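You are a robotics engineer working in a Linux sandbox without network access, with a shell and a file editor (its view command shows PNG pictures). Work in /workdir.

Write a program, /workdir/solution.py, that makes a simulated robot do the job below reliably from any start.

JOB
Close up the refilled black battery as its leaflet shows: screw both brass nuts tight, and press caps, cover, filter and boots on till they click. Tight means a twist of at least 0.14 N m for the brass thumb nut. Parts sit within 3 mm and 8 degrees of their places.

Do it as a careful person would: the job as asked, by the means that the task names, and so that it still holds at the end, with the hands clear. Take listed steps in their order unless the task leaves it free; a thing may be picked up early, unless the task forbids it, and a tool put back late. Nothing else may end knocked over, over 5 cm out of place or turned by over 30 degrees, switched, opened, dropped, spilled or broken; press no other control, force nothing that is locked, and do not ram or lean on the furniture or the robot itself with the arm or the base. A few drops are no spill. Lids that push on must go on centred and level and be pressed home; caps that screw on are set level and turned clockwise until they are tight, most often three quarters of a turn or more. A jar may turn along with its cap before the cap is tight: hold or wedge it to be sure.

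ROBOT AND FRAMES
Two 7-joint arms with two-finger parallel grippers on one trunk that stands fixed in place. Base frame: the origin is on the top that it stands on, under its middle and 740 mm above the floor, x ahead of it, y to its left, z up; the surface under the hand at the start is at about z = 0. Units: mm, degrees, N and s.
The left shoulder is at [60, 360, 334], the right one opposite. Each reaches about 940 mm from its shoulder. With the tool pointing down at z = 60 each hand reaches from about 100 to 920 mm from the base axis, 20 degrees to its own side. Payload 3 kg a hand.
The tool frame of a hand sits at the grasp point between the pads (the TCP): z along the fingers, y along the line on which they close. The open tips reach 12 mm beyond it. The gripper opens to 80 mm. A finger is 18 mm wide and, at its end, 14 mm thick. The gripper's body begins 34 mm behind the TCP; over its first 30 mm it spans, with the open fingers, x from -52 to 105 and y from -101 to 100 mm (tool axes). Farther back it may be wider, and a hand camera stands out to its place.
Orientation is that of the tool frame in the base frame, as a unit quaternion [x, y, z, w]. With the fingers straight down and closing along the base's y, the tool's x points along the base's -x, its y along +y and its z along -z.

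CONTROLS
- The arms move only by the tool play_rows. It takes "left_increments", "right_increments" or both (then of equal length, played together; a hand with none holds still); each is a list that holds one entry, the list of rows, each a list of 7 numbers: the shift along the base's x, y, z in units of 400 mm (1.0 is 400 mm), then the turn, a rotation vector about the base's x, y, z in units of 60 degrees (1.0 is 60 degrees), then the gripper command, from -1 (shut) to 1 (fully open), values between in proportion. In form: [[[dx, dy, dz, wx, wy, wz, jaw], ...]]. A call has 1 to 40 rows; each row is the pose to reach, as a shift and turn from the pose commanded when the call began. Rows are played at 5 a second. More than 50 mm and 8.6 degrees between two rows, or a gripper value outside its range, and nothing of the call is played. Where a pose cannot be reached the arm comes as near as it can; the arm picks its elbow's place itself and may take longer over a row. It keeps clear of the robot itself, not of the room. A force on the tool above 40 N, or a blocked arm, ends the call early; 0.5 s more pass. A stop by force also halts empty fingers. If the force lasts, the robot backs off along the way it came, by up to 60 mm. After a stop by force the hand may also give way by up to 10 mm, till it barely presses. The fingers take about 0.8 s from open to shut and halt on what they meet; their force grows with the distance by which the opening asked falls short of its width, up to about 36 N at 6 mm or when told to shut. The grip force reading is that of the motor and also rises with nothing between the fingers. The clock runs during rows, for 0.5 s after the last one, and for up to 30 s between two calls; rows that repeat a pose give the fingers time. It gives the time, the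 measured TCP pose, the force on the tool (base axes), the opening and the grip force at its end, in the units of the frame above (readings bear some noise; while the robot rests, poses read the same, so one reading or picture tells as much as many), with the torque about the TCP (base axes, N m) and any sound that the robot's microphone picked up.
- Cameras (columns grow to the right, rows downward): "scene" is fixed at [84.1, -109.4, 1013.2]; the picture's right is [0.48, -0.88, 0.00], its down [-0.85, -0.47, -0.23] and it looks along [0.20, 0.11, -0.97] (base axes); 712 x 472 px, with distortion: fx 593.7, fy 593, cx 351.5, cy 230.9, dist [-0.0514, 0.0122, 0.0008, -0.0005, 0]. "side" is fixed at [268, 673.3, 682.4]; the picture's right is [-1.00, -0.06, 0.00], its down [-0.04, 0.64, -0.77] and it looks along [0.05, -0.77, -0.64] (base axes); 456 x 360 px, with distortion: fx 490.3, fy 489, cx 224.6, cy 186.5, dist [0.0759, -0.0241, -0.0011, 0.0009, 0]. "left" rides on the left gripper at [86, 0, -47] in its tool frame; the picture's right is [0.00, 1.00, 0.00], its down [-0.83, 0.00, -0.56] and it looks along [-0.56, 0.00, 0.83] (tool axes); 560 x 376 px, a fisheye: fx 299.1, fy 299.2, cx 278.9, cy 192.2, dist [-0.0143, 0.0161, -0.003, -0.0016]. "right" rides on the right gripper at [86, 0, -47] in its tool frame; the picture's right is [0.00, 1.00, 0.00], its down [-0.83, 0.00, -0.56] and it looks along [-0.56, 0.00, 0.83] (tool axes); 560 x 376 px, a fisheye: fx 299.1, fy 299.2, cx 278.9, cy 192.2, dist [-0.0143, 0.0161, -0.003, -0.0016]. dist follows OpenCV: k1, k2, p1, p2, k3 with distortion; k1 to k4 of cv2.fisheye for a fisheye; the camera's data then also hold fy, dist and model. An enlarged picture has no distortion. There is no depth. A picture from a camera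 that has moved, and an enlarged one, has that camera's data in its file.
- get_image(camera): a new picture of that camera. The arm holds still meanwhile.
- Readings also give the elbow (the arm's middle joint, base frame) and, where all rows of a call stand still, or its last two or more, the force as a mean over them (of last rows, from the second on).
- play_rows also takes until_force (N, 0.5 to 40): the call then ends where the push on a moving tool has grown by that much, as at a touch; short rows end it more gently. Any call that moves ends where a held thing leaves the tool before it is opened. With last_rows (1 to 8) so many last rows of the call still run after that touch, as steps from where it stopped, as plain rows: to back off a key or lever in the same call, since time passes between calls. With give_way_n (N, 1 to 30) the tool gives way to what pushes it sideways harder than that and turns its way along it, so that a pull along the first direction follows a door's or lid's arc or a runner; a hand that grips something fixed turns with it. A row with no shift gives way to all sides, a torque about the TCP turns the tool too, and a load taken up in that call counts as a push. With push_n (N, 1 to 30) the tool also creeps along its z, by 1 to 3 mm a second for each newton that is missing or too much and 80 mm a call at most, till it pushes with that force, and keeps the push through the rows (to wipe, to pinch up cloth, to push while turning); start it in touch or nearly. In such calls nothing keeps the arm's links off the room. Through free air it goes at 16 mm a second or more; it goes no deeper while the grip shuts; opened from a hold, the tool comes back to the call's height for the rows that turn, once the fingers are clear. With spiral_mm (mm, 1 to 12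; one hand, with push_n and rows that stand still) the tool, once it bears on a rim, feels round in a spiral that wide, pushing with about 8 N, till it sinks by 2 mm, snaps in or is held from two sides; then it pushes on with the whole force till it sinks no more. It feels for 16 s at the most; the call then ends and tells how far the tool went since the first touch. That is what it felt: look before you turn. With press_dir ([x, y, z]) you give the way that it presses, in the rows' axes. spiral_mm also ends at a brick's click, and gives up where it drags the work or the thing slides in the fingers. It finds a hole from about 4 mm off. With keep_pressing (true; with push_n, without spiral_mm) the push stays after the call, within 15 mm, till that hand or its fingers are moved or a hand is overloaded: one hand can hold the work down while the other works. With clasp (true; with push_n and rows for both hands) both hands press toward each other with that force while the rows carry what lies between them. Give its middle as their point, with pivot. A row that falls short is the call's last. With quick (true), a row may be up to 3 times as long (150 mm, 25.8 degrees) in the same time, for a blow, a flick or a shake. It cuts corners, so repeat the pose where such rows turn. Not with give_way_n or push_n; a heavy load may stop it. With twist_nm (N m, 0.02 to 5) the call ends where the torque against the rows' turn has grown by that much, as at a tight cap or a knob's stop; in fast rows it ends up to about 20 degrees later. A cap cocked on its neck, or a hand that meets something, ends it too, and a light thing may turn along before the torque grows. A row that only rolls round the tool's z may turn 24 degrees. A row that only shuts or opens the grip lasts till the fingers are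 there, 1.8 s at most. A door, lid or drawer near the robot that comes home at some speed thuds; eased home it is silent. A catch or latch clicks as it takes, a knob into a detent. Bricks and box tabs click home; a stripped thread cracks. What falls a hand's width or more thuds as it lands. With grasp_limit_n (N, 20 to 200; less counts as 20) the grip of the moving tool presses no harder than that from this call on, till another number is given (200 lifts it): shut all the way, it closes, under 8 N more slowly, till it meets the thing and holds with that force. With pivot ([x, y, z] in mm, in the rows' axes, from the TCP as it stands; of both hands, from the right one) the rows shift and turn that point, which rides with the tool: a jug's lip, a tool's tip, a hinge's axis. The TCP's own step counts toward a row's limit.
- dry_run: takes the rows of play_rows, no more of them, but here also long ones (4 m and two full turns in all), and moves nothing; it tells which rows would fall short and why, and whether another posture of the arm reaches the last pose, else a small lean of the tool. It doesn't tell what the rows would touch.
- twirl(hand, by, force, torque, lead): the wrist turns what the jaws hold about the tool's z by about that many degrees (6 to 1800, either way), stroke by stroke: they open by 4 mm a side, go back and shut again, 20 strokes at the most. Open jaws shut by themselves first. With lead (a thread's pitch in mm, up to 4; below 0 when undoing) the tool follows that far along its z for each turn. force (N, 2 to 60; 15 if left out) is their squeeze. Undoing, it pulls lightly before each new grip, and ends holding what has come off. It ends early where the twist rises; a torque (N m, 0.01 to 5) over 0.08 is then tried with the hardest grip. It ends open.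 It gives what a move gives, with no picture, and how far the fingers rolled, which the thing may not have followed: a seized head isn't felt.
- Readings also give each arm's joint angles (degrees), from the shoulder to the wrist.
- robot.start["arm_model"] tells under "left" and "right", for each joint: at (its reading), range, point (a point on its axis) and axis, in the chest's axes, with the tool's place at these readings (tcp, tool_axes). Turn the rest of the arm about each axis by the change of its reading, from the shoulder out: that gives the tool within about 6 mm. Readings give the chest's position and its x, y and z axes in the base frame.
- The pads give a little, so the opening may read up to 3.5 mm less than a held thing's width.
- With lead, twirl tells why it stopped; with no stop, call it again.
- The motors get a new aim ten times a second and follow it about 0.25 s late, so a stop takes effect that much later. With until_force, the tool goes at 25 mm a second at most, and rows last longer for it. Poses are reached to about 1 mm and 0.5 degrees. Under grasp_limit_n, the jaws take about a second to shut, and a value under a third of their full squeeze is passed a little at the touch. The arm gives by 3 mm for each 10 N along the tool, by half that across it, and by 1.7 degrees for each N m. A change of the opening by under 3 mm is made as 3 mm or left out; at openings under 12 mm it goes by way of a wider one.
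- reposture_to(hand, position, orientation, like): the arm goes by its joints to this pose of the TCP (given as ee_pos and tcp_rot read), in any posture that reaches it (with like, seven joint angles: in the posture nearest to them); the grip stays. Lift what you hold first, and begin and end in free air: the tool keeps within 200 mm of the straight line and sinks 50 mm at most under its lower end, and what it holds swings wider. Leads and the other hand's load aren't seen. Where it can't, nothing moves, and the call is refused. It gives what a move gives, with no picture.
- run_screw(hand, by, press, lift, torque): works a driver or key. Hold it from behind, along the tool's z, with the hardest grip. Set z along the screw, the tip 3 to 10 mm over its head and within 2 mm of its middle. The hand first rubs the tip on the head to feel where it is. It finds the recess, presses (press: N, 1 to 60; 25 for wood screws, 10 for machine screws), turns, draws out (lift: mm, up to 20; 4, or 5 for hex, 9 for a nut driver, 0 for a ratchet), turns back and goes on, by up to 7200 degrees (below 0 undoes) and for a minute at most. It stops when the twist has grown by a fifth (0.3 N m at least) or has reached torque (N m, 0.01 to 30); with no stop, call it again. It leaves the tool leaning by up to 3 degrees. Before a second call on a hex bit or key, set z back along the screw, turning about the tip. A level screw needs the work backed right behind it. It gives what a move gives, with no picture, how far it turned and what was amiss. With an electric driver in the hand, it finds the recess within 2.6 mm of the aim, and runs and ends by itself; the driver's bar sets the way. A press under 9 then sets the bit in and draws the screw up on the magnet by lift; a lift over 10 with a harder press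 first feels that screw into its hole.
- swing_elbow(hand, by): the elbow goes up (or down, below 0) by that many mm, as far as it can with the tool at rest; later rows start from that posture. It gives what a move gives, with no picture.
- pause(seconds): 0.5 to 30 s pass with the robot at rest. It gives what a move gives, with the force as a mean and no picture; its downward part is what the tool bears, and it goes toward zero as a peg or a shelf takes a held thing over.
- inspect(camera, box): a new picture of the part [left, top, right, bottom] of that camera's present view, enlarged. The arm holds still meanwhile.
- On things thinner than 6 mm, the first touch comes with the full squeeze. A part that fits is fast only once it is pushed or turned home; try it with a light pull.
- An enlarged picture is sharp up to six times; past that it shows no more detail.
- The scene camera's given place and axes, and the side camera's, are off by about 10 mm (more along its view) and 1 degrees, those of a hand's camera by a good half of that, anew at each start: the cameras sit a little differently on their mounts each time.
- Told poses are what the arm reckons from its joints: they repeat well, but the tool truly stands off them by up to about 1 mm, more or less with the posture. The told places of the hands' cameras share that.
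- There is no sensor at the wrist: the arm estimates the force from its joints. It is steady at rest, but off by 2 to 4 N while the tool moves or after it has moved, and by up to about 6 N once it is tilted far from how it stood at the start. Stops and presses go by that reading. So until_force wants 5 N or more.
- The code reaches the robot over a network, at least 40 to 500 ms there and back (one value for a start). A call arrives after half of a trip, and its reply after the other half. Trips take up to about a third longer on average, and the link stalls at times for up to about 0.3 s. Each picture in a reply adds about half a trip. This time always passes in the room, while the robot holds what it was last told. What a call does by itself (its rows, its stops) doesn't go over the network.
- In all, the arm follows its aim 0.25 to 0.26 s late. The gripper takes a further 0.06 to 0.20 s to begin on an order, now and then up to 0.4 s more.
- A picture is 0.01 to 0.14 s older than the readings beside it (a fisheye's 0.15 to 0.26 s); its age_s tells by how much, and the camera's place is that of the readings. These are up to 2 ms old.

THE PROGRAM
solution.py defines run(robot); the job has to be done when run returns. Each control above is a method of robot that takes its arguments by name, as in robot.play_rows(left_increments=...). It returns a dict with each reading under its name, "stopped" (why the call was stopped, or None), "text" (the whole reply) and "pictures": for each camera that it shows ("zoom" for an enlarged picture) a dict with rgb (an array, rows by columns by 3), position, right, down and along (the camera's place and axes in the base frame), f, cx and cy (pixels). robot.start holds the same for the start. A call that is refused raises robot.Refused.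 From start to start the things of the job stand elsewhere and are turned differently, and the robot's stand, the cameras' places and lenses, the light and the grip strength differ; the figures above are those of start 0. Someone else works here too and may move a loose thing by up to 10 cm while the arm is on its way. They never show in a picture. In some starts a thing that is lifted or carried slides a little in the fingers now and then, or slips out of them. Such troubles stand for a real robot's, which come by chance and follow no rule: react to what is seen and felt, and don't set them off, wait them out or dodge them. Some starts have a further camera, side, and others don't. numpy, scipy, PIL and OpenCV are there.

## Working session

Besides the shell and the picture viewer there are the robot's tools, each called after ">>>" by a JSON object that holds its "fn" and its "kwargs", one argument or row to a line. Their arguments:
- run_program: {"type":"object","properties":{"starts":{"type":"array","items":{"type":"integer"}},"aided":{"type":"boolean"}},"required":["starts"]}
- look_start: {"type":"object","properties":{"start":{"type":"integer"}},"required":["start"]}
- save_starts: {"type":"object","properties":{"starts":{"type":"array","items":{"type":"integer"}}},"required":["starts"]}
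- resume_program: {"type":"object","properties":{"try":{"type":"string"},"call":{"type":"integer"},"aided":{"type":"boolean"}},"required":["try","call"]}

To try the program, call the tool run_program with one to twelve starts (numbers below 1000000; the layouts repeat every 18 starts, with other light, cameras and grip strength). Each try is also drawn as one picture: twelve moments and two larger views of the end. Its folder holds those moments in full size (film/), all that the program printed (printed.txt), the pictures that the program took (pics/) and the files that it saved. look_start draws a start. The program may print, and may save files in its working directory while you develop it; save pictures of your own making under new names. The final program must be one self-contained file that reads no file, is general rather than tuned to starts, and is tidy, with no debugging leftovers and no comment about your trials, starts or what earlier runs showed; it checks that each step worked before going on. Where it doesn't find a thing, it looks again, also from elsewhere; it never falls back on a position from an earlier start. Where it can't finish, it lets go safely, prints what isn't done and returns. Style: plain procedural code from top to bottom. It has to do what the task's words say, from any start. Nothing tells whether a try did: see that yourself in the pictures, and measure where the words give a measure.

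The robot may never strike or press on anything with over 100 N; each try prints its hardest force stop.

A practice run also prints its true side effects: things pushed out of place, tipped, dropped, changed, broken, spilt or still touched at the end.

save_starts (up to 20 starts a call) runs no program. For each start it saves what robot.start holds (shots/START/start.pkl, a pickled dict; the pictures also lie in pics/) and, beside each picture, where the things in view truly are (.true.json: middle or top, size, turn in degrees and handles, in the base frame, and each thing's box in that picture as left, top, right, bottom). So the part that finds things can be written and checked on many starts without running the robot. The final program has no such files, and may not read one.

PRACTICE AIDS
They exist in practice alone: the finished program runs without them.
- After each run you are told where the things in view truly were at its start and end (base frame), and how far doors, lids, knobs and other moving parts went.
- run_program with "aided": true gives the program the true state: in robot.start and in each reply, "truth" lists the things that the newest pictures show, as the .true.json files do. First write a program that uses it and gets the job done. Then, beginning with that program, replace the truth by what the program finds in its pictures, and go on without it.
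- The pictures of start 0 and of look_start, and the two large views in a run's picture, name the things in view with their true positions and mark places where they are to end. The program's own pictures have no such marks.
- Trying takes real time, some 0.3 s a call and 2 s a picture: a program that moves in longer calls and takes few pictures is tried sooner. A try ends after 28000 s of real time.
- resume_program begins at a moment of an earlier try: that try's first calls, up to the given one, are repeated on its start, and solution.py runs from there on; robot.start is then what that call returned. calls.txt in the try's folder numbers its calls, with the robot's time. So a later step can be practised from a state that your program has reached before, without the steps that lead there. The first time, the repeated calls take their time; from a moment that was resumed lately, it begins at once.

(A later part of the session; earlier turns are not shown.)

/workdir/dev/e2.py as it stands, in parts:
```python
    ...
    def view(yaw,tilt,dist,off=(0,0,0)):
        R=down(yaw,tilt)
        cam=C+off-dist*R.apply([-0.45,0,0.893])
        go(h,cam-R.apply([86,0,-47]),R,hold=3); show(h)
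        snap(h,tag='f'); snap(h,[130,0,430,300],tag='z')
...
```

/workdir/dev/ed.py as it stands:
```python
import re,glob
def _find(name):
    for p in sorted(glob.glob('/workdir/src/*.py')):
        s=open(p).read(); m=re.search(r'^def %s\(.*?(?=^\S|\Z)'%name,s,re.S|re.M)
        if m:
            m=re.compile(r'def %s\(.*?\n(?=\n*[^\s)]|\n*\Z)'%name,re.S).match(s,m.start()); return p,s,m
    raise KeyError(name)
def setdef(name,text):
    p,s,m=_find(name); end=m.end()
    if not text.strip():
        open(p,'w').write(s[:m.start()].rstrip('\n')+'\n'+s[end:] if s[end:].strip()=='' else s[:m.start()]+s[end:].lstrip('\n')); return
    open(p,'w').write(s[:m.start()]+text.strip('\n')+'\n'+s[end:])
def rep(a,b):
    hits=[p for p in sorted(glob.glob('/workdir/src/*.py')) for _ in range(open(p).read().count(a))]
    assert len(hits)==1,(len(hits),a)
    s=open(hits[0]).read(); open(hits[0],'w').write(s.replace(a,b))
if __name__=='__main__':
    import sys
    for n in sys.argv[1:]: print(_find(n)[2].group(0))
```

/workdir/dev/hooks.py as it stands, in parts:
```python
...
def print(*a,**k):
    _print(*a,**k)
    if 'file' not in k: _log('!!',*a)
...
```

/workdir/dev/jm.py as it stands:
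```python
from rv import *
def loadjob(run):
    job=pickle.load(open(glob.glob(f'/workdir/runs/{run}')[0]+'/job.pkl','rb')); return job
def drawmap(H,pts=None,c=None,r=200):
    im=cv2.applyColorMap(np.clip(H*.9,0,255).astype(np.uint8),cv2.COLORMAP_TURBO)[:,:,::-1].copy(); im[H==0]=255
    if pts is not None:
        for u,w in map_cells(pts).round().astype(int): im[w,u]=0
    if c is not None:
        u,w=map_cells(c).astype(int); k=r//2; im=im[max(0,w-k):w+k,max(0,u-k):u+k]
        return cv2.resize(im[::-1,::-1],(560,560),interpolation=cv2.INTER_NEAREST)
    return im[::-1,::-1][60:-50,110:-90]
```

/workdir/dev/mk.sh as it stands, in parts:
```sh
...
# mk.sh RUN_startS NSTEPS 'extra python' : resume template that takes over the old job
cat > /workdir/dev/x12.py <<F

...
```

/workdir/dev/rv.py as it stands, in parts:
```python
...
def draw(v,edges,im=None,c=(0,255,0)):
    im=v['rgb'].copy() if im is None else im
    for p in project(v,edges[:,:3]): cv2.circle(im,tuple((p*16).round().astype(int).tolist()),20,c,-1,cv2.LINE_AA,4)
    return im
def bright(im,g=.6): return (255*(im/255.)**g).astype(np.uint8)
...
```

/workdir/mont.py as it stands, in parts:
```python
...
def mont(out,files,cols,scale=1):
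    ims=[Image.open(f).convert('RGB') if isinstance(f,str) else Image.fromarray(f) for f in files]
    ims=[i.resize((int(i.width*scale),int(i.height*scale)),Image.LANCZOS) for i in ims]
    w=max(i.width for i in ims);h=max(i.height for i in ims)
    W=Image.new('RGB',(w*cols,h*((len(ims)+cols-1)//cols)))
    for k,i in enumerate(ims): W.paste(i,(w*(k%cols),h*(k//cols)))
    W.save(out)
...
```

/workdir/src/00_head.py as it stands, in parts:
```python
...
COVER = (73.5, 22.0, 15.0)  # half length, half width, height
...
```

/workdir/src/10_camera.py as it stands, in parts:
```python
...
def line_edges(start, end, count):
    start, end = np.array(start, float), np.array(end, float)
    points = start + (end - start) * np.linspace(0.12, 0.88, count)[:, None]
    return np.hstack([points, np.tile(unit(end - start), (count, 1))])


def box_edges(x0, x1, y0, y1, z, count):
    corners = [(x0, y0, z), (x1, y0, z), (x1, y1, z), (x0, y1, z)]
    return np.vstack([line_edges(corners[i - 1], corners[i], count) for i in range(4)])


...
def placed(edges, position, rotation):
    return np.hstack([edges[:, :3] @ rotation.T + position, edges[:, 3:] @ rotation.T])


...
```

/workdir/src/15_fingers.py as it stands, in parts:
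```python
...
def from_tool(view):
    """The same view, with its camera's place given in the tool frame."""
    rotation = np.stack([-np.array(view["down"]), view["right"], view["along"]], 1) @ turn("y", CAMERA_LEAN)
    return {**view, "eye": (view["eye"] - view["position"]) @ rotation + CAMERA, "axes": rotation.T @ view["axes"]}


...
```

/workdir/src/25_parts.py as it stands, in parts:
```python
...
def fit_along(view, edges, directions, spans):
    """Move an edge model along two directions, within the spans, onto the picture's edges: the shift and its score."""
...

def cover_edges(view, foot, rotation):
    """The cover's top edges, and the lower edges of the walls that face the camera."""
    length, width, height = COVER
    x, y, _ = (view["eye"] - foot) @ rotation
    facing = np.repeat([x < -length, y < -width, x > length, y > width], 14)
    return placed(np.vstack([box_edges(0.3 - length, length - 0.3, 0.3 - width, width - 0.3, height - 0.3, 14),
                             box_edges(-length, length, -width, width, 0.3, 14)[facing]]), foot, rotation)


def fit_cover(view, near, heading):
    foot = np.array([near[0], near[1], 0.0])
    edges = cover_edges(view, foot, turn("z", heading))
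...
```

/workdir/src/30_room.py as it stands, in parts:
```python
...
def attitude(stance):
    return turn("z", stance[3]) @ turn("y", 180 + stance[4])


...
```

```bash
cd /workdir && grep -n "^def \|^[A-Z_]* = " src/*.py | awk -F: '{printf "%s:%s; ", $2, $3}' | sed 's/def //g' | cut -c1-9000
```

```text
14:HANDS = {"left"; 15:UP = np.array([0.0, 0.0, 1.0]); 18:ROUND = {"cap"; 20:BEVEL = {"cap"; 21:BORE = {"spacer"; 22:MOUTH = {"cap"; 23:STEM = {"filter"; 24:COVER = (73.5, 22.0, 15.0)  # half length, half width, height; 27:CASE = (75.0, 43.5, 80.0)  # half length, half width, height; 28:NECKS = [((i - 2.5) * 23.5, -18.8) for i in range(6)]; 29:STUDS = [(-61.0, 30.25), (61.0, 30.25)]; 30:VENT = (0.0, 31.3); 31:RIBS = 84.0  # the level of the ribs beside the necks; 34:STEPS = ([("cap", neck, 80.0, 87.0) for neck in NECKS]; 40:TIP = 11.8  # from the TCP to the finger tips; 41:CAMERA = np.array([85.9, 0.0, -46.9])  # its usual seat in the tool frame; 42:CAMERA_LEAN = 34.25  # of its view toward the fingers; 5:turn(axis, degrees); 9:turn_by(vector); 13:unit(v); 17:wrap(angle, period=360.0); 21:apart(a, b); 25:lattice(*axes); 29:mounted(picture, mount); 35:fisheye_gain(view, angle); 39:project(view, points); 51:on_level(view, pixels, z); 58:inside(view, pixels, border=3); 63:sample(image, pixels); 73:line_edges(start, end, count); 79:box_edges(x0, x1, y0, y1, z, count); 84:ring_edges(x, y, z, radius, count); 90:placed(edges, position, rotation); 94:edge_pixels(view, edges); 100:seek_edges(view, edges, reach); 116:fit_edges(model, guess, spread, reaches); 139:best_shift(view, edges, shifts, blur); 155:tones(rgb); 161:is_red(rgb); 6:FINGER_LINES = np.array([; 14:from_tool(view); 20:fit_mount(whole, close_ups); 6:on_battery(pose, points); 10:battery_edges(); 25:battery_guesses(view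); 51:fit_battery(view, guess, edges); 62:battery_blocks(fitted); 73:open_battery_edges(view, pose, fitted); 5:against_bench(view); 16:disc(radius); 20:large_patches(mask, pixels); 25:bench_mask(view); 43:cylinder_edges(view, foot, axis, radius, low, high, bevel=0.0); 61:part_edges(view, kind, foot, axis=UP); 72:resting(thing); 79:kinds_of_colour(tone); 89:ring_tones(view, at, z, radius, count); 93:top_matches(view, kind, at); 101:fit_along(view, edges, directions, spans); 114:fit_resting(view, thing, span); 126:hollowness(view, thing); 136:all_poses(kind, at, heading=0.0); 143:best_pose(view, poses, expected); 153:blobs(view, mask); 164:find_round_parts(view); 182:cover_edges(view, foot, rotation); 191:fit_cover(view, near, heading); 205:find_cover(view); 8:UNSEEN = 280.0  # the height taken for whatever was never seen to be free; 9:HALO = (96, 66)  # half length and width of the ground that the battery hides or shades; 10:MARGINS = {18; 13:MAST = (-30, 0, 20, 8, 600); 14:ROBOT = [(0, 0, 50, 0, 45), (-25, 0, 50, 24, 118), MAST] + [; 16:LEDGE = ((0, -28, 85), (72, 28, 125))  # two corners of the trunk's overhanging plate, which can hide a part; 19:BULK = np.array([(0, 0, -207, 152), (0, 0, -70, 152), (0, 70, -70, 132), (0, -70, -70, 132), (88, 0, -66, 121)], float); 22:attitude(stance); 26:shoulder(hand); 30:bearing(hand, place); 34:wrist_heading(hand, place, heading); 40:wrist(hand, stance); 47:strain(hand, stance); 59:box_points(xs, ys, zs, step=6.0); 64:body_points(); 73:BODY = body_points(); 74:WRIST = 72 * unit(box_points((-1, 1), (-1, 1), (-1, 1), 0.4)); 77:finger_points(opening); 83:hand_points(hand, stance, fingers); 87:map_cells(points); 91:footprint(at, heading, length, width); 99:thing_block(thing); 107:plain_bench(view); 119:carve(job, view); 133:run_sums(values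, mask); 139:leaflet_heights(taken, white); 152:fixed_heights(job); 165:height_map(job, without=()); 185:padded(heights, margin); 190:padded_maps(heights); 194:overlap(heights, points); 199:in_sight(heights, stance, point); 207:crowding(maps, hand, stance, fingers); 6:LIMBER = ((440, 400, 400), (-6, -32, 0, 140, 0, 72, 9)); 7:PARKED = ((506, 480, 706), (-95, 0, 80, 60, 0, 120, 0))  # the narrow side of the shoulder is toward the other arm; 8:FREE_AIR = ((-100, 60, 320), (540, 760, 1300))  # two corners of the space in which the left hand may swing; 11:command(job, control, **arguments); 22:tool_pose(job, hand); 26:stance_of(job, hand); 34:raised(stance, by); 38:at_level(stance, z); 42:rows_for(job, hand, stances); 53:play(job, hand, rows, **options); 62:stand(job, hand, rows, **options); 66:set_jaw(job, hand, opening, **options); 72:grips_something(job, hand); 82:check_hold(job, hand); 89:spaced(job, hand, stances, step); 99:follow(job, hand, stances, step=42.0, **options); 122:travel(job, hand, way); 136:in_reach(job, hand, stances); 145:route(hand, start, end, heights, load, lowest); 159:load_points(kind); 167:way_to(job, hand, stance, lowest=148); 174:rise(job, hand, level); 183:go_any_way(job, hand, stances, lowest=148); 193:edge_away(job, hand); 211:lead_out(job, hand); 229:pose_by_joints(job, hand, joints); 238:reposture(job, hand, position, rotation, joints); 251:unwind(job, hand); 271:take_posture(job, hand, position, joints); 282:park(job, hand); 287:limber(job, hand); 291:take_turn(job, hand); 299:go_first_reachable(job, options, tries=24); 5:look(job, hand, box=None); 20:look_at(job, hand, point, radius); 31:calibrate(job, hand); 41:note_battery(job, view); 56:hand_shadow(job, view); 68:still_needed(job, kind); 72:missing_kinds(job, things); 76:examine(job, hand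, found, kinds); 89:find_strays(job, view); 99:note_things(job, hand, view); 126:look_down(job, place, height=480.0, hands=tuple(HANDS), aside=(0, 0), mapping=False); 150:look_again(job, place); 155:study(job, thing); 165:survey(job); 173:loose(job, kind); 185:search(job, found); 6:TIP_LEVEL = {"cap"; 7:SOFT_GRIP = {"cap"; 8:TILTS = (0, 10, -10, 20, -18, -26, 30, 40, 48, 54); 10:CENTRED = ((0, 0),); 11:OFF_CENTRE = (*CENTRED, (-0.25, 0), (0.25, 0), (-0.5, 0), (0.5, 0), (-1, 0), (1, 0), (0, 5), (0, 10)); 12:SHIFT = 42.0  # how far the battery may be pushed; 13:TIPPING = (-26, 50)  # a fallen part is taken at the first tilt and let go at the second; 16:open_width(kind); 20:below_tcp(tilt); 25:lowest_level(tilt); 30:grip_stance(hand, thing, at, heading, tilt); 41:upright_tilt(thing, heading, tilt); 47:by_its_ends(thing, heading); 51:tips_up(thing, heading, tilt); 56:grip_options(thing, maps, hands, tilts, offsets=CENTRED); 84:forget(job, thing); 88:sight(job, hand, thing, disturbed=False); 106:lower(job, hand, stance); 114:measure_hold(job); 135:pick_up(job, option); 171:holding_stance(held, foot, heading); 178:let_go(job, opening=None); 183:free_spots(job, hand, heights, keep_clear); 197:put_down(job, keep_clear=None); 233:fitters(job); 242:slide_cover(job, cover); 277:ways_to_take(job, things, hands=tuple(HANDS), tilts=TILTS, limit=np.inf, offsets=CENTRED); 282:move_part(job, options, keep_clear=None); 293:move_neighbour(job, thing); 307:push_battery(job, moved); 331:shift_battery(job, thing); 350:fetch(job, kind, hands, tilt); 6:ENTERED = {"cap"; 7:SHORT_OF_HOME = {"cap"; 8:NUDGES = ((0, 0), (0, 0), (1.3, 0), (-1.3, 0), (0, 1.1), (0, -1.1), (2.6, 0), (-2.6, 0)); 9:PRESSES = ((30, 30), (24, 34), (34, 34))  # the force aimed at and that to stop at; 10:NUT_TURNS = 6.6  # the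 thread takes six; 11:NUT_TWIST = 0.28  # N m, with room for what the arm's reckoning is off by; 14:seat_point(job, step, level); 18:foot_level(job); 24:seat_options(job, step, held); 41:seat_grips(job, step); 53:go_over_seat(job, step, held); 61:sight_battery(job, hand, step); 78:bring_in(job, step, nudge); 110:press(job, hand, depth, force, limit); 117:press_on_top(job, hand, step, along, forces); 131:free_turn(job, hand, stance, way); 145:roll(job, hand, angle, sink, step, **options); 156:stroke(job, hand, start, angle, squeeze, **options); 169:screw_tight(job, hand, step, turns); 187:seen_above_home(job, hand, step); 207:set_on(job, step, clicks); 222:fit_part(job, step, clicks); 5:new_job(robot); 47:recover(job); 59:do_step(job, step); 76:withdraw(job); 93:get_bearings(job); 109:run(robot); 
```

```bash
cd /workdir && cat src/70_fit.py
```

```text
# ---------------------------------------------------------------- fitting a part

# A part is going on once it is this deep past the level at which it enters, and on once it is this near to home.
ENTERED = {"cap": 2.0, "cover": -1.0, "filter": 0.9, "spacer": 2.0, "nut": 2.0, "black boot": 2.0, "red boot": 2.0}
SHORT_OF_HOME = {"cap": 4.5, "cover": 4.0, "filter": 6.5, "spacer": 6.0, "nut": 9.5, "black boot": 4.5, "red boot": 4.5}
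NUDGES = ((0, 0), (0, 0), (1.3, 0), (-1.3, 0), (0, 1.1), (0, -1.1), (2.6, 0), (-2.6, 0))
PRESSES = ((30, 30), (24, 34), (34, 34))  # the force aimed at and that to stop at: a brief, a lasting and a hard one
NUT_TURNS = 6.6  # the thread takes six
NUT_TWIST = 0.28  # N m, with room for what the arm's reckoning is off by


def seat_point(job, step, level):
    return on_battery(job["battery"], (*step[1], level))


def foot_level(job):
    """The height of the held part's foot in the battery's frame."""
    position, rotation = tool_pose(job, job["held"]["hand"])
    return (position + rotation @ job["held"]["foot"])[2] - job["battery"][2]


def seat_options(job, step, held):
    """Ways to hold a part on its place that leave the fingers room: cost, hand, the stances above and at it."""
    kind, _, home, mouth = step
    hand, maps = held["hand"], padded_maps(height_map(job))
    seat = seat_point(job, step, home + 1.5)
    fingers = np.zeros((0, 3)) if kind in ("cap", "cover") else finger_points(open_width(kind))
    options = []
    for turned in (0, 180) if kind == "cover" else range(0, 360, 10):
        stance = holding_stance(held, seat, wrist_heading(hand, seat, job["battery"][3] + turned))
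        cost = strain(hand, stance) + apart(stance[:3] + attitude(stance) @ CAMERA, job["battery"]) / 80
        if kind == "cap":
            cost += abs(wrap(turned, 180)) / 5 if abs(wrap(turned, 180)) <= 20 else np.inf
        cost += 0.2 * crowding(maps, hand, raised(stance, 2), fingers)
        options.append((cost, hand, [raised(stance, max(mouth + 35, 140) - home), stance]))
    return options


def seat_grips(job, step):
    """The hands that can best bring a part to its place, and their tilt: none, unless an arm's foot is in the way."""
    costs = {}
    for hand, tilt in itertools.product(HANDS, (0, -20, 36)):
        stance = grip_stance(hand, {"kind": step[0]}, (0, 0), 0, tilt)
        options = seat_options(job, step, {"hand": hand, "foot": -stance[:3] @ attitude(stance), "release": tilt})
        costs[hand, tilt] = (min(50, *(option[0] for option in options)) + abs(tilt) / 4
                             + 3 * (hand not in fitters(job)) + 20 * job["unfit"].count((hand, tilt)))
    best = min(costs, key=costs.get)
    return [hand for hand in HANDS if costs[hand, best[1]] < costs[best] + 3], best[1]


def go_over_seat(job, step, held):
    heading = stance_of(job, held["hand"])[3]
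    if not go_first_reachable(job, [(cost + abs(stances[0][3] - heading) / 180, hand, stances)
                                    for cost, hand, stances in seat_options(job, step, held)]):
        job["unfit"].append((held["hand"], held["release"]))
        raise Setback(f"the {step[0]}'s place is out of this hand's reach")


def sight_battery(job, hand, step):
    """Measure the battery's pose from close by. Gives False if it had to be sought from afar."""
    here, middle = stance_of(job, hand), on_battery(job["battery"], (step[1][0] / 2, step[1][1] / 2, 90))
    for aside in (-45, 45) if step[0] == "cover" else (0, -45, 45):  # what the hand holds may hide the lid
        if aside:
            go_any_way(job, hand, [here + [*(turn("z", job["battery"][3]) @ (0, aside, 15)), 0, 0]])
        if note_battery(job, look_at(job, hand, middle, 100)):
            return True
    last, job["battery"] = job["battery"], None
    job["lost near"] = last[:2]
    rise(job, hand, UNSEEN)
    if not search(job, lambda: job["battery"] is not None):
        job["battery"] = last
        raise Setback("the battery is not to be seen")
    return False


def bring_in(job, step, nudge):
    """Lower the held part onto its place, with the aim nudged along the tool's x and y. Gives True if it went on."""
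    held, (kind, _, home, mouth) = job["held"], step
    hand = held["hand"]
    go_over_seat(job, step, held)
    before = job["battery"]
    if not sight_battery(job, hand, step) or apart(before, job["battery"]) > 10:
        return False
    heading = stance_of(job, hand)[3]
    if kind == "cover":
        heading += wrap(job["battery"][3] - heading, 180)

    def aim(level):
        stance = holding_stance(held, seat_point(job, step, level) + turn("z", heading) @ (*nudge, 0), heading)
        return [at_level(stance, max(stance[2], job["battery"][2] + RIBS + 1.3 + below_tcp(stance[4])))]

    clear = 100 if kind == "cover" else mouth + 3
    follow(job, hand, aim(foot_level(job)))
    follow(job, hand, aim(clear + 14), 5.0, until_force=9)
    measure_hold(job)
    follow(job, hand, aim(clear + 9) + aim(clear), 3.0, until_force=9)
    follow(job, hand, aim(max(mouth - 5, home)), 1.2, until_force=13)
    if foot_level(job) < mouth - ENTERED[kind]:
        follow(job, hand, aim(home), 2.0, until_force=12 if kind == "filter" else 7)
        if foot_level(job) < home + SHORT_OF_HOME[kind]:
            if kind == "cap" and job["now"][hand + "_grip_width"] < 13.5:  # on the neck it would be round again
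                raise Setback("the cap has slid back in the fingers")
            return True
    follow(job, hand, aim(clear + 14), 6.0)
    return False


def press(job, hand, depth, force, limit):
    """From a touch, push down slowly with about this force, on a part that has this far to go."""
    here = stance_of(job, hand)
    follow(job, hand, [np.r_[job["aim"][hand][:2], here[2] - depth - force / 3, here[3:]]], 0.7,
           until_force=limit - np.clip(job["now"][hand + "_ft_force"][2], 1, 20))


def press_on_top(job, hand, step, along, forces):
    """Press on a part that sits on its place, with the tips of the shut fingers."""
    kind, (x, y), home, _ = step
    top = on_battery(job["battery"], (x + along, y, home + thing_block({"kind": kind})[2]))
    tilt = job["set on"]["release"]
    stance = holding_stance({"foot": (-9.3 * np.sign(tilt), 0, TIP), "release": tilt}, top, stance_of(job, hand)[3])
    rise(job, hand, stance[2] + 25)
    set_jaw(job, hand, 0)
    follow(job, hand, [raised(stance, 25), raised(stance, SHORT_OF_HOME[kind] + 1)], 4.0, until_force=9)
    follow(job, hand, [stance], 0.5, until_force=6)
    press(job, hand, stance_of(job, hand)[2] - stance[2], *forces)
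    rise(job, hand, stance[2] + 25)


def free_turn(job, hand, stance, way):
    """How far the hand can turn one way about its upright axis."""
    maps, fingers = padded_maps(fixed_heights(job) * ~job["explained"]), finger_points(open_width("nut"))

    def possible(angle):
        joint = job["now"][hand + "_joint angles"][6] + HANDS[hand] * angle
        return -195 < joint < 105 and crowding(maps, hand, stance + [0, 0, 0, angle, 0], fingers) < 5

    turns = list(itertools.takewhile(possible, way * np.arange(10, 241, 10)))
    while turns and not in_reach(job, hand, [stance + [0, 0, 0, angle, 0] for angle in turns]):
        turns = turns[:-2]
    return turns[-1] if turns else 0


def roll(job, hand, angle, sink, step, **options):
    """Turn the hand about its upright axis, and lower it meanwhile. Gives True if the twist asked for stopped it."""
    count = int(np.ceil(abs(angle) / step)) + 1
    rows = [[0, 0, -sink * share / 400, 0, 0, angle * share / 60, job["jaw"][hand] / 40 - 1]
            for share in np.minimum(np.arange(1, count + 2) / count, 1).tolist()]
    stopped = play(job, hand, rows, **options)["stopped"]
    if stopped and "limit" in stopped:
        raise Setback(stopped)
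    return bool(stopped and options)


def stroke(job, hand, start, angle, squeeze, **options):
    """Grip the nut, turn it clockwise and let go."""
    roll(job, hand, start[3] - stance_of(job, hand)[3], job["aim"][hand][2] - start[2], 22)
    if np.linalg.norm(stance_of(job, hand) - start) > 1.2:
        follow(job, hand, [start])
    gripped = set_jaw(job, hand, 0, grasp_limit_n=squeeze) > 15
    stopped = gripped and roll(job, hand, -angle, angle / 240, angle / 14, **options)
    set_jaw(job, hand, open_width("nut"), grasp_limit_n=200)
    if not gripped:
        raise Setback("the fingers did not close on the nut")
    return stopped


def screw_tight(job, hand, step, turns):
    """Run the nut down with a light grip, then turn on with the hardest till the fingers slip, and try the twist."""
    centre = np.r_[seat_point(job, step, step[2] + 3.0 + TIP), stance_of(job, hand)[3], 0]
    follow(job, hand, [at_level(centre, stance_of(job, hand)[2]), centre], 2.0, until_force=9)
    back, forth = free_turn(job, hand, centre, 1), free_turn(job, hand, centre, -1)
    angle = min(back - forth, 240)
    if angle < 40:
        raise Setback("the hand has no room to turn the nut")
    start = centre + [0, 0, 0, np.clip(angle / 2, angle + forth, back), 0]
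    for _ in range(int(np.ceil(turns * 360 / angle))):
        stroke(job, hand, start, angle, 20)
    start = centre + [0, 0, 0, np.clip(20, 40 + forth, back), 0]
    for _ in range(3):
        stroke(job, hand, start, 30, 200)
    if not any(stroke(job, hand, start, 40, 200, twist_nm=NUT_TWIST) for _ in range(5)):
        raise Setback("the nut is not tight")


def seen_above_home(job, hand, step):
    """See that the part is on its place, if need be from other sides. Gives its height above home."""
    kind, _, home, _ = step
    length, _, height = thing_block({"kind": kind})
    rise(job, hand, home + height + 45)
    for swing in (0, 20, -40):
        if swing:
            follow(job, hand, way_to(job, hand, stance_of(job, hand) + [0, 0, 12, swing, 0]))
            note_battery(job, look_at(job, hand, on_battery(job["battery"], (0, 0, 90)), 110))
        foot = seat_point(job, step, home)
        view = look_at(job, hand, foot + height / 2 * UP, length + 25)
        edges = (cover_edges(view, foot, turn("z", job["battery"][3])) if kind == "cover"
                 else part_edges(view, kind, foot))
        shift, score = fit_along(view, edges, np.array([tool_pose(job, hand)[1][:, 1], UP]), (2.0, 9.0))
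        if score > 0.45 and shift[2] > -3:
            return shift[2]
    job["set on"], job["lost near"] = None, foot[:2]
    raise Setback(f"the {kind} is not on its place")


def set_on(job, step, clicks):
    """Fetch the step's part and leave it on its place. The cover and the boots are pressed as they are held."""
    kind = step[0]
    fetch(job, kind, *seat_grips(job, step))
    if not any(bring_in(job, step, nudge) for nudge in NUDGES):
        raise Setback(f"the {kind} does not go onto its place")
    job["set on"] = held = job["held"]
    if kind in ("cover", "black boot", "red boot"):
        set_jaw(job, held["hand"], 0, grasp_limit_n=20 if kind == "cover" else 200)  # a light grip softens the snap
        for force in (16, 23, 30):
            if job["clicks"] < clicks:
                press(job, held["hand"], 1.5, force, force)
    let_go(job, 47.5 if kind == "cover" else None)


def fit_part(job, step, clicks):
    """Set the part on, unless it is there already, and make it fast: so many clicks must have been heard by then."""
    kind, turns = step[0], NUT_TURNS
    if job["set on"]:
        hand = job["set on"]["hand"]
        go_over_seat(job, step, job["set on"])
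        if not sight_battery(job, hand, step):
            go_over_seat(job, step, job["set on"])
        set_jaw(job, hand, open_width(kind))
        turns = seen_above_home(job, hand, step) + 1
    else:
        set_on(job, step, clicks)
        hand = job["set on"]["hand"]
    if kind == "nut":
        screw_tight(job, hand, step, turns)
    for forces, along in itertools.product(PRESSES, (0, -45, 45) if kind == "cover" else (0, -1.2, 1.2)):
        if job["clicks"] < clicks:
            press_on_top(job, hand, step, along, forces)
    if job["clicks"] < clicks:
        raise Setback(f"the {kind} has not clicked")
    if kind in BORE and seen_above_home(job, hand, step) > (2.5 if kind == "nut" else SHORT_OF_HOME[kind]):
        raise Setback(f"the {kind} is not down")
    rise(job, hand, 150)
```

```bash
cd /workdir && sed -n 84,182p src/60_pick.py && python3 dev/ed.py fit_along find_cover best_shift seek_edges edge_pixels box_edges
```

```text
def forget(job, thing):
    job["things"] = [other for other in job["things"] if other is not thing]


def sight(job, hand, thing, disturbed=False):
    """A thing's place, measured afresh from close by. One that has been disturbed may rest otherwise than it seemed."""
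    kind, middle = thing["kind"], [*thing["at"], thing_block(thing)[2] / 2]
    if kind == "cover":
        seen = fit_cover(look_at(job, hand, middle, 110), thing["at"], thing["heading"])
    else:
        poses = all_poses(kind, thing["at"], thing["heading"]) if disturbed else [thing]
        seen = best_pose(look_at(job, hand, middle, 42), poses, resting(thing)[1])
    if seen["score"] < 0.4:
        forget(job, thing)
        job["lost near"] = thing["at"]
        raise Setback(f"the {kind} is no longer where it was seen")
    if kind != "cover" and resting(seen)[1] @ resting(thing)[1] < 0.8:
        thing.update(seen)
        raise Setback(f"the {kind} rests otherwise than it seemed from afar")
    return seen


def lower(job, hand, stance):
    """Go down to a stance, ready to stop at a touch; the last bit takes out what the arm is off by."""
    for aim, step in ((raised(stance, 9), 5.0), (stance, 3.0)):
        if follow(job, hand, [aim], step, until_force=9) and stance_of(job, hand)[2] > stance[2] + 2.5:
            job["lost near"] = stance[:2]
            raise Setback("the hand met something on its way down")


def measure_hold(job):
    """See that the part is upright in the fingers, and how far it has slid in them."""
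    held = job["held"]
    hand, kind = held["hand"], held["kind"]
    length, _, height = thing_block(held)
    position, rotation = tool_pose(job, hand)
    upright = attitude([0, 0, 0, 0, held["tilt"]]).T
    view = from_tool(look_at(job, hand, position + rotation @ held["foot"] + height / 2 * UP, length + 17))
    if kind == "cover":
        edges = cover_edges(view, held["foot"], upright)
    else:
        edges = part_edges(view, kind, held["foot"], upright[:, 2])
        if kind in SOFT_GRIP:
            edges[:, [1, 4]] *= min(1, (job["now"][hand + "_grip_width"] + 0.3) / (2 * length))
    shift, score = max((fit_along(view, edges, upright.T[1:], (1.0, span)) for span in (1.0, 3.5, 7.0)),
                       key=lambda fit: fit[1] - 0.03 * np.linalg.norm(fit[0]))
    if score < 0.4:
        raise Setback(f"the {kind} sits askew in the fingers")
    held["foot"] = held["foot"] + shift * [1, 0, 1]


def pick_up(job, option):
    """From the stance above a thing: look, go down, grip it and lift it."""
    _, hand, (above, stance, *_), thing = option
    kind, before, heading = thing["kind"], thing["at"], thing.get("heading", 0)
    if kind in SOFT_GRIP and job["jaw"][hand]:
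        set_jaw(job, hand, 0)  # the jaws keep more closely to an opening after they have been shut
    set_jaw(job, hand, 80 if kind == "cover" else open_width(kind))
    if kind != "cover" and stance_of(job, hand)[2] > above[2] + 15:
        lower(job, hand, above)
    heights = padded(height_map(job, [thing]), 5)
    if in_sight(heights, stance_of(job, hand), [*before, 4]):
        thing.update(sight(job, hand, thing, "lean" in thing))
    turned = thing.get("heading", 0) - heading
    stance = np.r_[thing["at"] + turn("z", turned)[:2, :2] @ (stance[:2] - before), stance[2:] + [0, turned, 0]]
    opening = min(80, open_width(kind) + 2 * abs((stance[:2] - thing["at"]) @ attitude(stance)[:2, 1]))
    if abs(opening - job["jaw"][hand]) > 3:
        set_jaw(job, hand, opening)
    lower(job, hand, stance)
    visible = kind != "cover" and stance[4] >= 0 and in_sight(heights, stance, [*thing["at"], 4])
    if visible and apart(sight(job, hand, thing)["at"], thing["at"]) > 4:
        job["lost near"] = thing["at"]
        raise Setback(f"the {kind} has moved")
    position, rotation = tool_pose(job, hand)
    width = set_jaw(job, hand, 0 if by_its_ends(thing, stance[3]) else SOFT_GRIP.get(kind, 0))
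    forget(job, thing)
    if width > open_width(kind) - 5 or not grips_something(job, hand):
        set_jaw(job, hand, open_width(kind))
        job["lost near"] = thing["at"]
        raise Setback(f"the fingers did not close on the {kind}")
    foot = [*thing["at"], 0] if kind == "cover" else resting(thing)[0]
    job["held"] = {"hand": hand, "kind": kind, "foot": (foot - position) @ rotation * [1, 0, 1],
                   "tilt": upright_tilt(thing, *stance[3:]), "across": by_its_ends(thing, stance[3]),
                   "release": TIPPING[1] if tips_up(thing, *stance[3:]) else stance[4]}
    follow(job, hand, [raised(stance, 12), raised(stance, 40)], 15.0)


def holding_stance(held, foot, heading):
    """The stance for letting go of the held part with its foot at a point."""
    stance = np.array([0, 0, 0, heading, held["release"]], float)
    stance[:3] = foot - attitude(stance) @ held["foot"]
    return stance


def let_go(job, opening=None):
    held, job["held"] = job["held"], None
    set_jaw(job, held["hand"], opening or open_width(held["kind"]), grasp_limit_n=200)


def fit_along(view, edges, directions, spans):
    """Move an edge model along two directions, within the spans, onto the picture's edges: the shift and its score."""
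    pixel = np.linalg.norm(view["eye"] - edges[:, :3].mean(0)) / view["f"]
    step = max(max(spans) / 12, pixel)
    blur = max(1.0, 0.6 * step / pixel)
    shifts = lattice(*(np.arange(-span, span + 0.01, step) for span in spans)) @ directions
    shift = best_shift(view, edges, shifts, blur)[0]
    last = np.clip(0.8 / pixel, 2.4, 6.0)
    rest, score = fit_edges(lambda v: [(view, edges + [*(shift + v @ directions), 0, 0, 0])],
                            [0, 0], 5.0, (last + 1.5 * blur, last))
    return shift + rest @ directions, score

def find_cover(view):
    light, green, warm = np.moveaxis(against_bench(view), -1, 0)
    slate = ndimage.binary_opening((green < -0.05) & (warm < -0.03) & (light < 0.45), iterations=3)
    slate = cv2.morphologyEx(slate.astype(np.uint8), cv2.MORPH_OPEN, disc(15 * view["f"] / view["eye"][2]))
    found = []
    for outline in cv2.findContours(slate, cv2.RETR_EXTERNAL, cv2.CHAIN_APPROX_SIMPLE)[0]:
        middle, sides, angle = cv2.minAreaRect(on_level(view, outline[:, 0], COVER[2])[:, :2].astype(np.float32))
        if 38 < min(sides) < 54 and 138 < max(sides) < 158:
            cover = fit_cover(view, middle, angle + 90 * (sides[1] > sides[0]))
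            around = placed(box_edges(-83, 83, -32, 32, 0, 10), [*cover["at"], 0], turn("z", cover["heading"]))
            if cover["score"] > 0.6 and sample(bench_mask(view), project(view, around[:, :3])).mean() > 0.4:
                found.append(cover)
    return found

def best_shift(view, edges, shifts, blur):
    """The shift of an edge model, out of the given ones, that lays it best on the picture's edges."""
    image = cv2.GaussianBlur(view["rgb"].astype(np.float32), (0, 0), blur)
    down, right = np.gradient(image, axis=(0, 1))
    tensor = np.stack([(right * right - down * down).sum(2), 2 * (right * down).sum(2)], -1)
    tensor /= np.linalg.norm(tensor, axis=2, keepdims=True) + (14 / blur) ** 2
    across, up = edge_pixels(view, edges)[1].T
    wanted = np.stack([across * across - up * up, 2 * across * up], -1)
    scores = []
    for some in np.array_split(shifts, 1 + len(shifts) // 2000):
        pixels = project(view, edges[:, :3] + some[:, None])
        scores.append(np.mean(np.sum(sample(tensor, pixels) * wanted, -1) * inside(view, pixels), 1))
    scores = np.concatenate(scores)
    return shifts[np.argmax(scores)], scores.max()

def seek_edges(view, edges, reach):
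    """For each model point: the picture's edge within reach pixels, its normal and its weight."""
    pixels, normals = edge_pixels(view, edges)
    steps = np.arange(-reach - 3, reach + 3.01, 0.25)
    probes = (pixels[:, None] + steps[:, None] * normals[:, None]).astype(np.float32)
    image, along = view["rgb"].astype(np.float32), (normals[:, None, ::-1] * [1, -1]).astype(np.float32)
    colours = np.mean([cv2.remap(image, probes + aside * along, None, cv2.INTER_LINEAR, borderMode=cv2.BORDER_REPLICATE)
                       for aside in (-1.5, -0.5, 0.5, 1.5)], 0)
    slope = 4 * np.linalg.norm(ndimage.gaussian_filter1d(colours, 3, axis=1, order=1), axis=2)
    peaks = (slope >= np.roll(slope, 1, 1)) & (slope > np.roll(slope, -1, 1)) & (np.abs(steps) <= reach)
    best = np.argmax(slope * peaks * np.exp(-(steps / reach) ** 2), 1)
    strength = (slope * peaks * np.clip(130 / (colours.mean(2) + 20), 1, 2.5))[np.arange(len(best)), best]
    weight = np.clip((strength - 4) / 16, 0, 1) * inside(view, pixels, 5)
    return pixels + steps[best, None] * normals, normals, weight

def edge_pixels(view, edges):
    pixels = project(view, edges[:, :3])
    along = unit(project(view, edges[:, :3] + 0.1 * edges[:, 3:]) - pixels)
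    return pixels, along[:, ::-1] * [1, -1]

def box_edges(x0, x1, y0, y1, z, count):
    corners = [(x0, y0, z), (x1, y0, z), (x1, y1, z), (x0, y1, z)]
    return np.vstack([line_edges(corners[i - 1], corners[i], count) for i in range(4)])
```

```bash
cd /workdir && cat dev/v5.py | head -50; echo ------; cat dev/v6.py | head -60; echo -----; cat dev/rv.py | head -60; cat build.sh
```

```text
from jm import *
ims=[]
for run in sys.argv[1:]:
    job=loadjob(run)
    solid = np.zeros((MAP_CELLS[0] // 2, MAP_CELLS[1] // 2, int(UNSEEN / 10) + 1), bool)
    solid[tuple(((job["unseen"][:, :3] - [*MAP_CORNER, 0]) // [2 * CELL, 2 * CELL, 10]).astype(int).T)] = True
    heights = 10.0 * np.argmin(solid, 2)
    heights *= large_patches(heights > 0, 12)
    white=job["paper"].reshape(heights.shape) > 0
    L = leaflet_heights(heights > 0, white)
    im=np.stack([(heights>0)*120+white*100,(heights>0)*120+white*100,(L>0)*255],-1).astype(np.uint8)
    ims.append(cv2.resize(np.ascontiguousarray(im[::-1,::-1]),None,fx=2,fy=2,interpolation=cv2.INTER_NEAREST))
mont('/workdir/pics/m.png',ims,2,0.8)
------
from jm import *
V=views('051_start162'); v=[v for v in V if v['n']==350][0]
t=[t for t in v['things'] if t['kind']=='cover'][0]; print(t)
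s=fit_cover(v,t['at'],t['heading']); print(s)
im=draw(v,cover_edges(v,np.array([*s['at'],0]),turn('z',s['heading'])),bright(v['rgb'],.8))
w=[v for v in V if v['n']==363][0]
mont('/workdir/pics/m.png',[cv2.resize(im[40:460,130:430],None,fx=2,fy=2),cv2.resize(bright(w['rgb'],.8),(840,840))[:,120:720].copy()],2,1.0)
-----
from load import *
def views(run):
    V=pickle.load(open(glob.glob(f'/workdir/runs/{run}')[0]+'/views.pkl','rb'))
    for v in V: v['rgb']=cv2.imdecode(v.pop('png'),1)
    return V
def draw(v,edges,im=None,c=(0,255,0)):
    im=v['rgb'].copy() if im is None else im
    for p in project(v,edges[:,:3]): cv2.circle(im,tuple((p*16).round().astype(int).tolist()),20,c,-1,cv2.LINE_AA,4)
    return im
def bright(im,g=.6): return (255*(im/255.)**g).astype(np.uint8)
if __name__=='__main__':
    V=[v for v in views(sys.argv[1]) if any(w in v['who'] for w in sys.argv[2].split(','))]
    a,b=(int(sys.argv[3]),int(sys.argv[4])) if len(sys.argv)>3 else (0,10**6)
    V=[v for v in V if a<=v['n']<=b][:24]
    print([(v['n'],v['who'].split('<')[0]) for v in V])
    n=len(V); cols=3 if n<=6 else 4 if n<=12 else 6
    mont('pics/m.png',[cv2.putText(bright(v['rgb'],.75),str(v['n']),(5,25),0,.8,(255,255,0),2) for v in V],cols,{3:.9,4:.7,6:.52}[cols])
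#!/bin/sh
# sh build.sh -> solution.py with dev hooks; sh build.sh final -> clean
cd /workdir; if [ "$1" = final ]; then cat src/*.py > solution.py; else cat src/*.py $1 dev/hooks.py > solution.py; fi; python3 -m py_compile solution.py
```

```bash
cd /workdir && cat dev/hooks.py | head -90; cd dev; python3 - <<'E'
import pickle
C=pickle.load(open('covers.pkl','rb'))
print(len(C), type(C[0]))
c=C[0]
if isinstance(c,dict): print({k:(getattr(v,'shape',v) if k not in('things',) else '..') for k,v in c.items()})
else: print([type(x) for x in c]); 
E
```

```text
# ---- development hooks
import pickle as _pk, sys as _sys, time as _time
np.set_printoptions(suppress=True,precision=2,linewidth=200,legacy='1.25')
_F=[None]; _V=[]; _N=[0]
def _log(*a):
    if _F[0] is None: _F[0]=open('trace.txt','w')
    print(*a,file=_F[0],flush=True)
def _who(n=3):
    f=_sys._getframe(2); out=[]
    while f and len(out)<n:
        if f.f_code.co_name not in('command','play','stand','look','look_at','w','_call','follow','<lambda>','<listcomp>','go_first_reachable','set_jaw','rise','fit_part','do_step','run','<module>','<genexpr>','_run_code','_run_module_as_main'): out.append(f.f_code.co_name)
        f=f.f_back
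    return '<'.join(out[:2])
class _R:
    def __init__(s,r): s._r=r; s.start=r.start; s.Refused=r.Refused
    def __getattr__(s,n):
        def _call(**k):
            try: r=getattr(s._r,n)(**k)
            except s.Refused as e: _log('REFUSED',n,_who(),e); raise
            _N[0]+=1
            h=k.get('hand') or ('left' if 'left_increments' in k else 'right')
            ex=' | '.join(l[:200] for l in r['text'].split('\n') if not l.startswith(('left_','right_','chest','t:','left joints','right joints','stops so')))
            ex=ex.replace('the force on the tool changed by as much as was asked','TOUCH').replace("; the commanded pose now lies on the row's line, as far along as the tool got",'')
            if n=='dry_run':
                if 'every row' not in ex: _log(_N[0],'  dry',h[0],ex[28:])
            elif h+'_ee_pos' not in r:
                if 'heard' in ex: _log(_N[0],n,ex)
            else:
                o={a:b for a,b in k.items() if a in('push_n','spiral_mm','twist_nm','by')}
                _log(_N[0],r['t'],_who(),'' if n=='play_rows' else n,h[0],r[h+'_ee_pos'],'F',r[h+'_ft_force'],'Tz',r[h+'_ft_torque'][2],'w',r[h+'_grip_width'],r[h+'_grip_force'],o or '',ex)
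            if 'truth' in r and n in('inspect','get_image'): s.truth=r['truth']
            return r
        return _call
def _wrap(name,after):
    f=globals()[name]
    def w(*a,**k):
        r=f(*a,**k)
        try: after(r,*a)
        except Exception as e: _log('hook',name,e)
        return r
    globals()[name]=w
def _keep(r,job,hand,*a):
    _V.append({**{k:v for k,v in r.items() if k!='rgb'},'png':cv2.imencode('.jpg',r['rgb'],[cv2.IMWRITE_JPEG_QUALITY,93])[1],'n':_N[0],'tool':tool_pose(job,hand),'who':_who(),'hand':hand,'held':job['held'] and dict(job['held']),'battery':job['battery'],'fitted':list(job['fitted']),'truth':job['robot'].__dict__.get('truth'),'width':job['now'][hand+'_grip_width'],'things':[dict(t) for t in job['things']]})
_wrap('look',_keep)
_wrap('fit_mount',lambda r,*a:_log('  mount',r[0].round(2),round(r[1],2)))
_wrap('fit_battery',lambda r,*a:_log('  battery',r[0].round(2),round(r[1],2),len(a[2])))
_wrap('sight',lambda r,j,h,t,*a:_log('  sight',t['kind'],r['at'].round(1),round(r['score'],2)))
_wrap('go_first_reachable',lambda r,j,*a:_log('  chose',r and (round(r[0],1),r[1],r[2][-1].round(0).tolist(),[round(x) for x in j['now'][r[1]+'_joint angles']])))
_wrap('survey',lambda r,j:_log('  things',[(t['kind'],*t['at'].round().tolist()) for t in j['things']]))
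_wrap('do_step',lambda r,j,s:_log('== STEP',s[0],r,j['clicks']))
_wrap('fit_along',lambda r,*a:_who().split('<')[0] in('measure_hold','seen_above_home') and _log('  ',_who(),r[0].round(1),round(r[1],2)))
_run=run; _J=[]
_wrap('new_job',lambda r,*a:_J.append(r))
_print=print
def print(*a,**k):
    _print(*a,**k)
    if 'file' not in k: _log('!!',*a)
def run(robot):
    try: _run(_R(robot))
    except Exception as e:
        import traceback; _log(traceback.format_exc()); print('CRASH',repr(e)[:150])
    finally:
        _pk.dump(_V,open('views.pkl','wb'))
        if _J: _pk.dump({k:v for k,v in _J[0].items() if k not in('robot','ground')},open('job.pkl','wb'))
        _log('cpu',_time.process_time())
56 <class 'dict'>
{'position': (3,), 'right': (3,), 'down': (3,), 'along': (3,), 'f': 405.8, 'cx': 261.6, 'cy': 224.0, 'age_s': 0.233, 'eye': (3,), 'axes': (3, 3), 'n': 453, 'tool': (array([210.3, -79.5, 131.5]), array([[-0.08618764,  0.99626358, -0.00552914],
       [ 0.99627558,  0.08617164, -0.00306952],
       [-0.0025816 , -0.00577311, -0.99998   ]])), 'who': 'measure_hold<bring_in', 'hand': 'left', 'held': {'hand': 'left', 'kind': 'cover', 'foot': array([ 0.19393274,  0.        , 17.3993598 ]), 'tilt': np.float64(0.0), 'across': False, 'release': np.float64(0.0)}, 'battery': (4,), 'fitted': [('cap', (-58.75, -18.8), 80.0, 87.0), ('cap', (-35.25, -18.8), 80.0, 87.0), ('cap', (-11.75, -18.8), 80.0, 87.0), ('cap', (11.75, -18.8), 80.0, 87.0), ('cap', (35.25, -18.8), 80.0, 87.0), ('cap', (58.75, -18.8), 80.0, 87.0)], 'truth': None, 'width': 43.4, 'things': '..', 'rgb': (560, 560, 3), 'run': '042_start127'}
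```

```bash
cd /workdir && python3 - <<'E'
import sys; sys.path.insert(0,'/workdir/dev')
from ed import *
setdef('cover_edges','''def cover_edges(view, foot, rotation):
    """The cover's top edges, and the lower and upright edges of the walls that face the camera."""
    length, width, height = COVER
    x, y, _ = (view["eye"] - foot) @ rotation
    facing = [x < -length, y < -width, x > length, y > width]
    corners = [(-length, width), (-length, -width), (length, -width), (length, width)]
    edges = [box_edges(0.3 - length, length - 0.3, 0.3 - width, width - 0.3, height - 0.3, 14),
             box_edges(-length, length, -width, width, 0.3, 14)[np.repeat(facing, 14)]]
    edges += [line_edges((*corners[i], 0), (*corners[i], height), 7) for i in range(4) if facing[i] or facing[i - 1]]
    return placed(np.vstack(edges), foot, rotation)
''')
rep('''"""Move an edge model along two directions, within the spans, onto the picture's edges: the shift and its score."""''','''"""Move an edge model along some directions, within the spans, onto the picture's edges: the shift and its score."""''')
rep('''                            [0, 0], 5.0, (last + 1.5 * blur, last))''','''                            np.zeros(len(spans)), 5.0, (last + 1.5 * blur, last))''')
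E
cd dev; cat > v7.py <<'E'
from jm import *
C=pickle.load(open('covers.pkl','rb'))
for c in C:
    v=from_tool(c) if 'tool' not in c or True else c
    held=c['held']; upright=attitude([0,0,0,0,held['tilt']]).T
    out=[]
    for err in (0,-4,4):
        foot=held['foot']+upright[:,0]*err
        edges=cover_edges(v,foot,upright)
        shift,score=max((fit_along(v,edges,upright.T,(span,1.0,span)) for span in (1.0,3.5,7.0)),key=lambda f:f[1]-0.03*np.linalg.norm(f[0]))
        s=(foot+shift-held['foot'])@upright
        out.append('%5.1f %5.1f %.2f'%(s[0],s[2],score))
    print(c['run'][:3],c['run'][9:],c['n'],int(held['tilt']),'%4.0f'%held['foot'][0],' | '.join(out))
E
python3 dev/ed.py from_tool 2>/dev/null || (cd ..; python3 dev/ed.py from_tool); time python3 v7.py
```

```text
def from_tool(view):
    """The same view, with its camera's place given in the tool frame."""
    rotation = np.stack([-np.array(view["down"]), view["right"], view["along"]], 1) @ turn("y", CAMERA_LEAN)
    return {**view, "eye": (view["eye"] - view["position"]) @ rotation + CAMERA, "axes": rotation.T @ view["axes"]}

042 127 453 0    0   0.0  -0.4 0.94 |  -1.7   0.1 0.98 |   0.4  -0.5 0.93
042 128 328 0    0   0.1  -0.4 0.86 |  -2.2   0.0 0.86 |   0.1  -0.4 0.87
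042 129 313 0   -0   0.2  -0.5 0.74 |   0.4  -0.6 0.81 |   0.2  -0.5 0.75
042 130 325 0   -0  -1.1   1.2 0.37 |  -1.7   2.6 0.37 |   4.7   2.7 0.29
042 130 358 0    0   0.2  -0.4 0.79 |   0.0  -0.3 0.81 |   0.2  -0.4 0.80
042 131 303 0   -0   0.3   0.2 0.99 |   0.4   0.2 0.96 |   0.3   0.2 0.97
042 132 275 0    0  -0.2  -0.3 0.86 |  -0.2  -0.3 0.86 |  -0.2  -0.3 0.85
042 133 295 0   -0   0.3  -0.8 0.82 |   0.3  -0.8 0.83 |   0.3  -0.9 0.77
042 134 670 0    0   0.2  -0.3 0.92 |   0.2  -0.3 0.92 |   0.2  -0.3 0.92
042 135 326 0   -0  -0.2  -0.4 0.75 |  -0.3  -0.4 0.79 |  -0.3  -0.4 0.74
042 136 336 0   -0  -0.1  -0.0 0.80 |  -0.2   0.0 0.81 |  -0.1  -0.0 0.77
042 137 352 0   -0   0.1  -0.3 0.94 |   0.1  -0.3 0.94 |   0.1  -0.4 0.94
042 138 382 0    1   0.5  -0.9 0.89 |   0.5  -0.9 0.89 |   0.5  -0.9 0.89
049 139 339 0    0   0.5  -0.4 0.90 |   0.5  -0.4 0.90 |   0.5  -0.4 0.88
049 140 260 0    0   0.4  -0.1 0.77 |   0.4  -0.0 0.77 |   0.4  -0.0 0.77
049 141 322 0    0   0.2  -0.2 1.00 |   0.2  -0.2 0.99 |   0.2  -0.2 0.96
049 142 326 0    0   0.7  -0.1 0.90 |   0.7  -0.1 0.89 |   0.7  -0.1 0.89
049 143 338 0    0   0.7  -0.3 0.70 |  -1.3   0.4 0.92 |   0.7  -0.3 0.69
049 145 394 0   -0   0.4  -0.1 0.88 |   0.3  -0.1 0.86 |   0.4  -0.1 0.88
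049 146 326 0   -0   0.1  -0.6 0.83 |   0.1  -0.6 0.86 |   0.1  -0.6 0.80
049 147 311 0   -0   0.9  -0.2 0.84 |   0.8  -0.2 0.87 |   0.8  -0.2 0.83
049 148 271 0   -0   1.3   2.3 0.30 |  -5.8   1.8 0.31 |   1.3   2.3 0.30
049 148 305 0    0   0.9  -0.1 0.85 |   0.9  -0.1 0.85 |   0.9  -0.1 0.85
049 149 309 0    1   0.4  -0.4 0.96 |   0.4  -0.4 0.94 |   0.4  -0.4 0.96
049 150 283 0    0   0.2  -0.0 0.82 |   0.2  -0.0 0.80 |   0.2  -0.1 0.81
050 139 890 0   -0   0.7  -0.5 0.98 |   0.7  -0.5 0.98 |   0.7  -0.5 0.98
050 144 550 0   -0   1.3  -0.4 0.77 |   1.3  -0.4 0.76 |   1.3  -0.4 0.76
050 151 258 0   -0   0.2   0.2 0.95 |   0.2   0.2 0.95 |   0.2   0.2 0.95
050 152 460 0   -0   0.2  -0.8 0.93 |   0.2  -0.8 0.93 |   0.2  -0.9 0.90
050 153 263 0   -0   0.2  -0.3 0.96 |   0.3  -0.3 0.98 |   0.3  -0.3 0.98
050 154 467 0   -9   0.4  -0.5 0.80 |   0.4  -0.5 0.82 |   0.4  -0.5 0.77
050 155 383 0   -0   0.7  -0.2 0.88 |   0.7  -0.2 0.88 |   0.7  -0.2 0.87
050 156 525 0    0   0.2   0.6 0.86 |   0.2   0.6 0.87 |   0.2   0.7 0.85
050 157 340 0   -0   0.2  -0.3 1.00 |   0.2  -0.3 1.00 |   0.2  -0.4 0.97
050 158 330 0   -0  -0.4  -0.1 0.73 |  -2.7   0.2 0.78 |  -0.4  -0.0 0.71
050 159 352 0    0   0.5  -0.3 0.96 |   0.5  -0.4 0.96 |   0.5  -0.3 0.96
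050 160 346 0   -0  -0.8   0.2 0.98 |  -0.9   0.2 0.95 |  -0.8   0.2 0.95
051 145 368 0   -0  -0.0  -0.4 0.70 |   0.0  -0.4 0.70 |   0.1  -0.4 0.75
051 159 396 0   -0   1.4  -0.5 0.93 |   1.4  -0.5 0.96 |   1.4  -0.5 0.94
051 161 342 0    0   0.2  -0.5 0.83 |  -2.1   0.3 0.95 |   0.8  -0.6 0.73
051 162 363 0    0   2.5  -0.3 0.79 |   2.4  -0.3 0.77 |   2.5  -0.3 0.80Traceback (most recent call last):
  File "/workdir/dev/v7.py", line 5, in <module>
    held=c['held']; upright=attitude([0,0,0,0,held['tilt']]).T
                                              ~~~~^^^^^^^^
TypeError: 'NoneType' object is not subscriptable

real	0m20.794s
user	0m17.154s
sys	0m3.611s
```

```bash
cd /workdir/dev; cat > v8.py <<'E'
from jm import *
C=[c for c in pickle.load(open('covers.pkl','rb')) if c['held']]
ims=[]
for key,shifts in (('051_start161',[(0.2,0,-.5),(-2.1,0,.3)]),('049_start143',[(.7,0,-.3),(-1.3,0,.4)]),('051_start162',[(2.5,0,-.3),(-3,0,0)])):
    c=[c for c in C if c['run']==key][0]
    v=from_tool(c); held=c['held']; upright=attitude([0,0,0,0,held['tilt']]).T
    print(upright.round(2).tolist(), v['eye'].round(1), held['foot'])
    for s in shifts:
        e=cover_edges(v,held['foot']+upright@s,upright)
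        im=draw(v,e,bright(v['rgb'],.7))
        ims.append(cv2.resize(im[330:560,90:440],None,fx=2,fy=2))
mont('/workdir/pics/m.png',ims,2,1.0)
E
python3 v8.py
```

```text
[[-1.0, 0.0, -0.0], [0.0, 1.0, 0.0], [0.0, 0.0, -1.0]] [ 79.3   0.2 -47. ] [ 0.26 -0.   17.8 ]
[[-1.0, 0.0, -0.0], [0.0, 1.0, 0.0], [0.0, 0.0, -1.0]] [ 81.5  -7.3 -51.7] [ 0.4 -0.  17.7]
[[-1.0, 0.0, -0.0], [0.0, 1.0, 0.0], [0.0, 0.0, -1.0]] [ 85.6   1.7 -55.7] [ 0.2 -0.  17.9]
```

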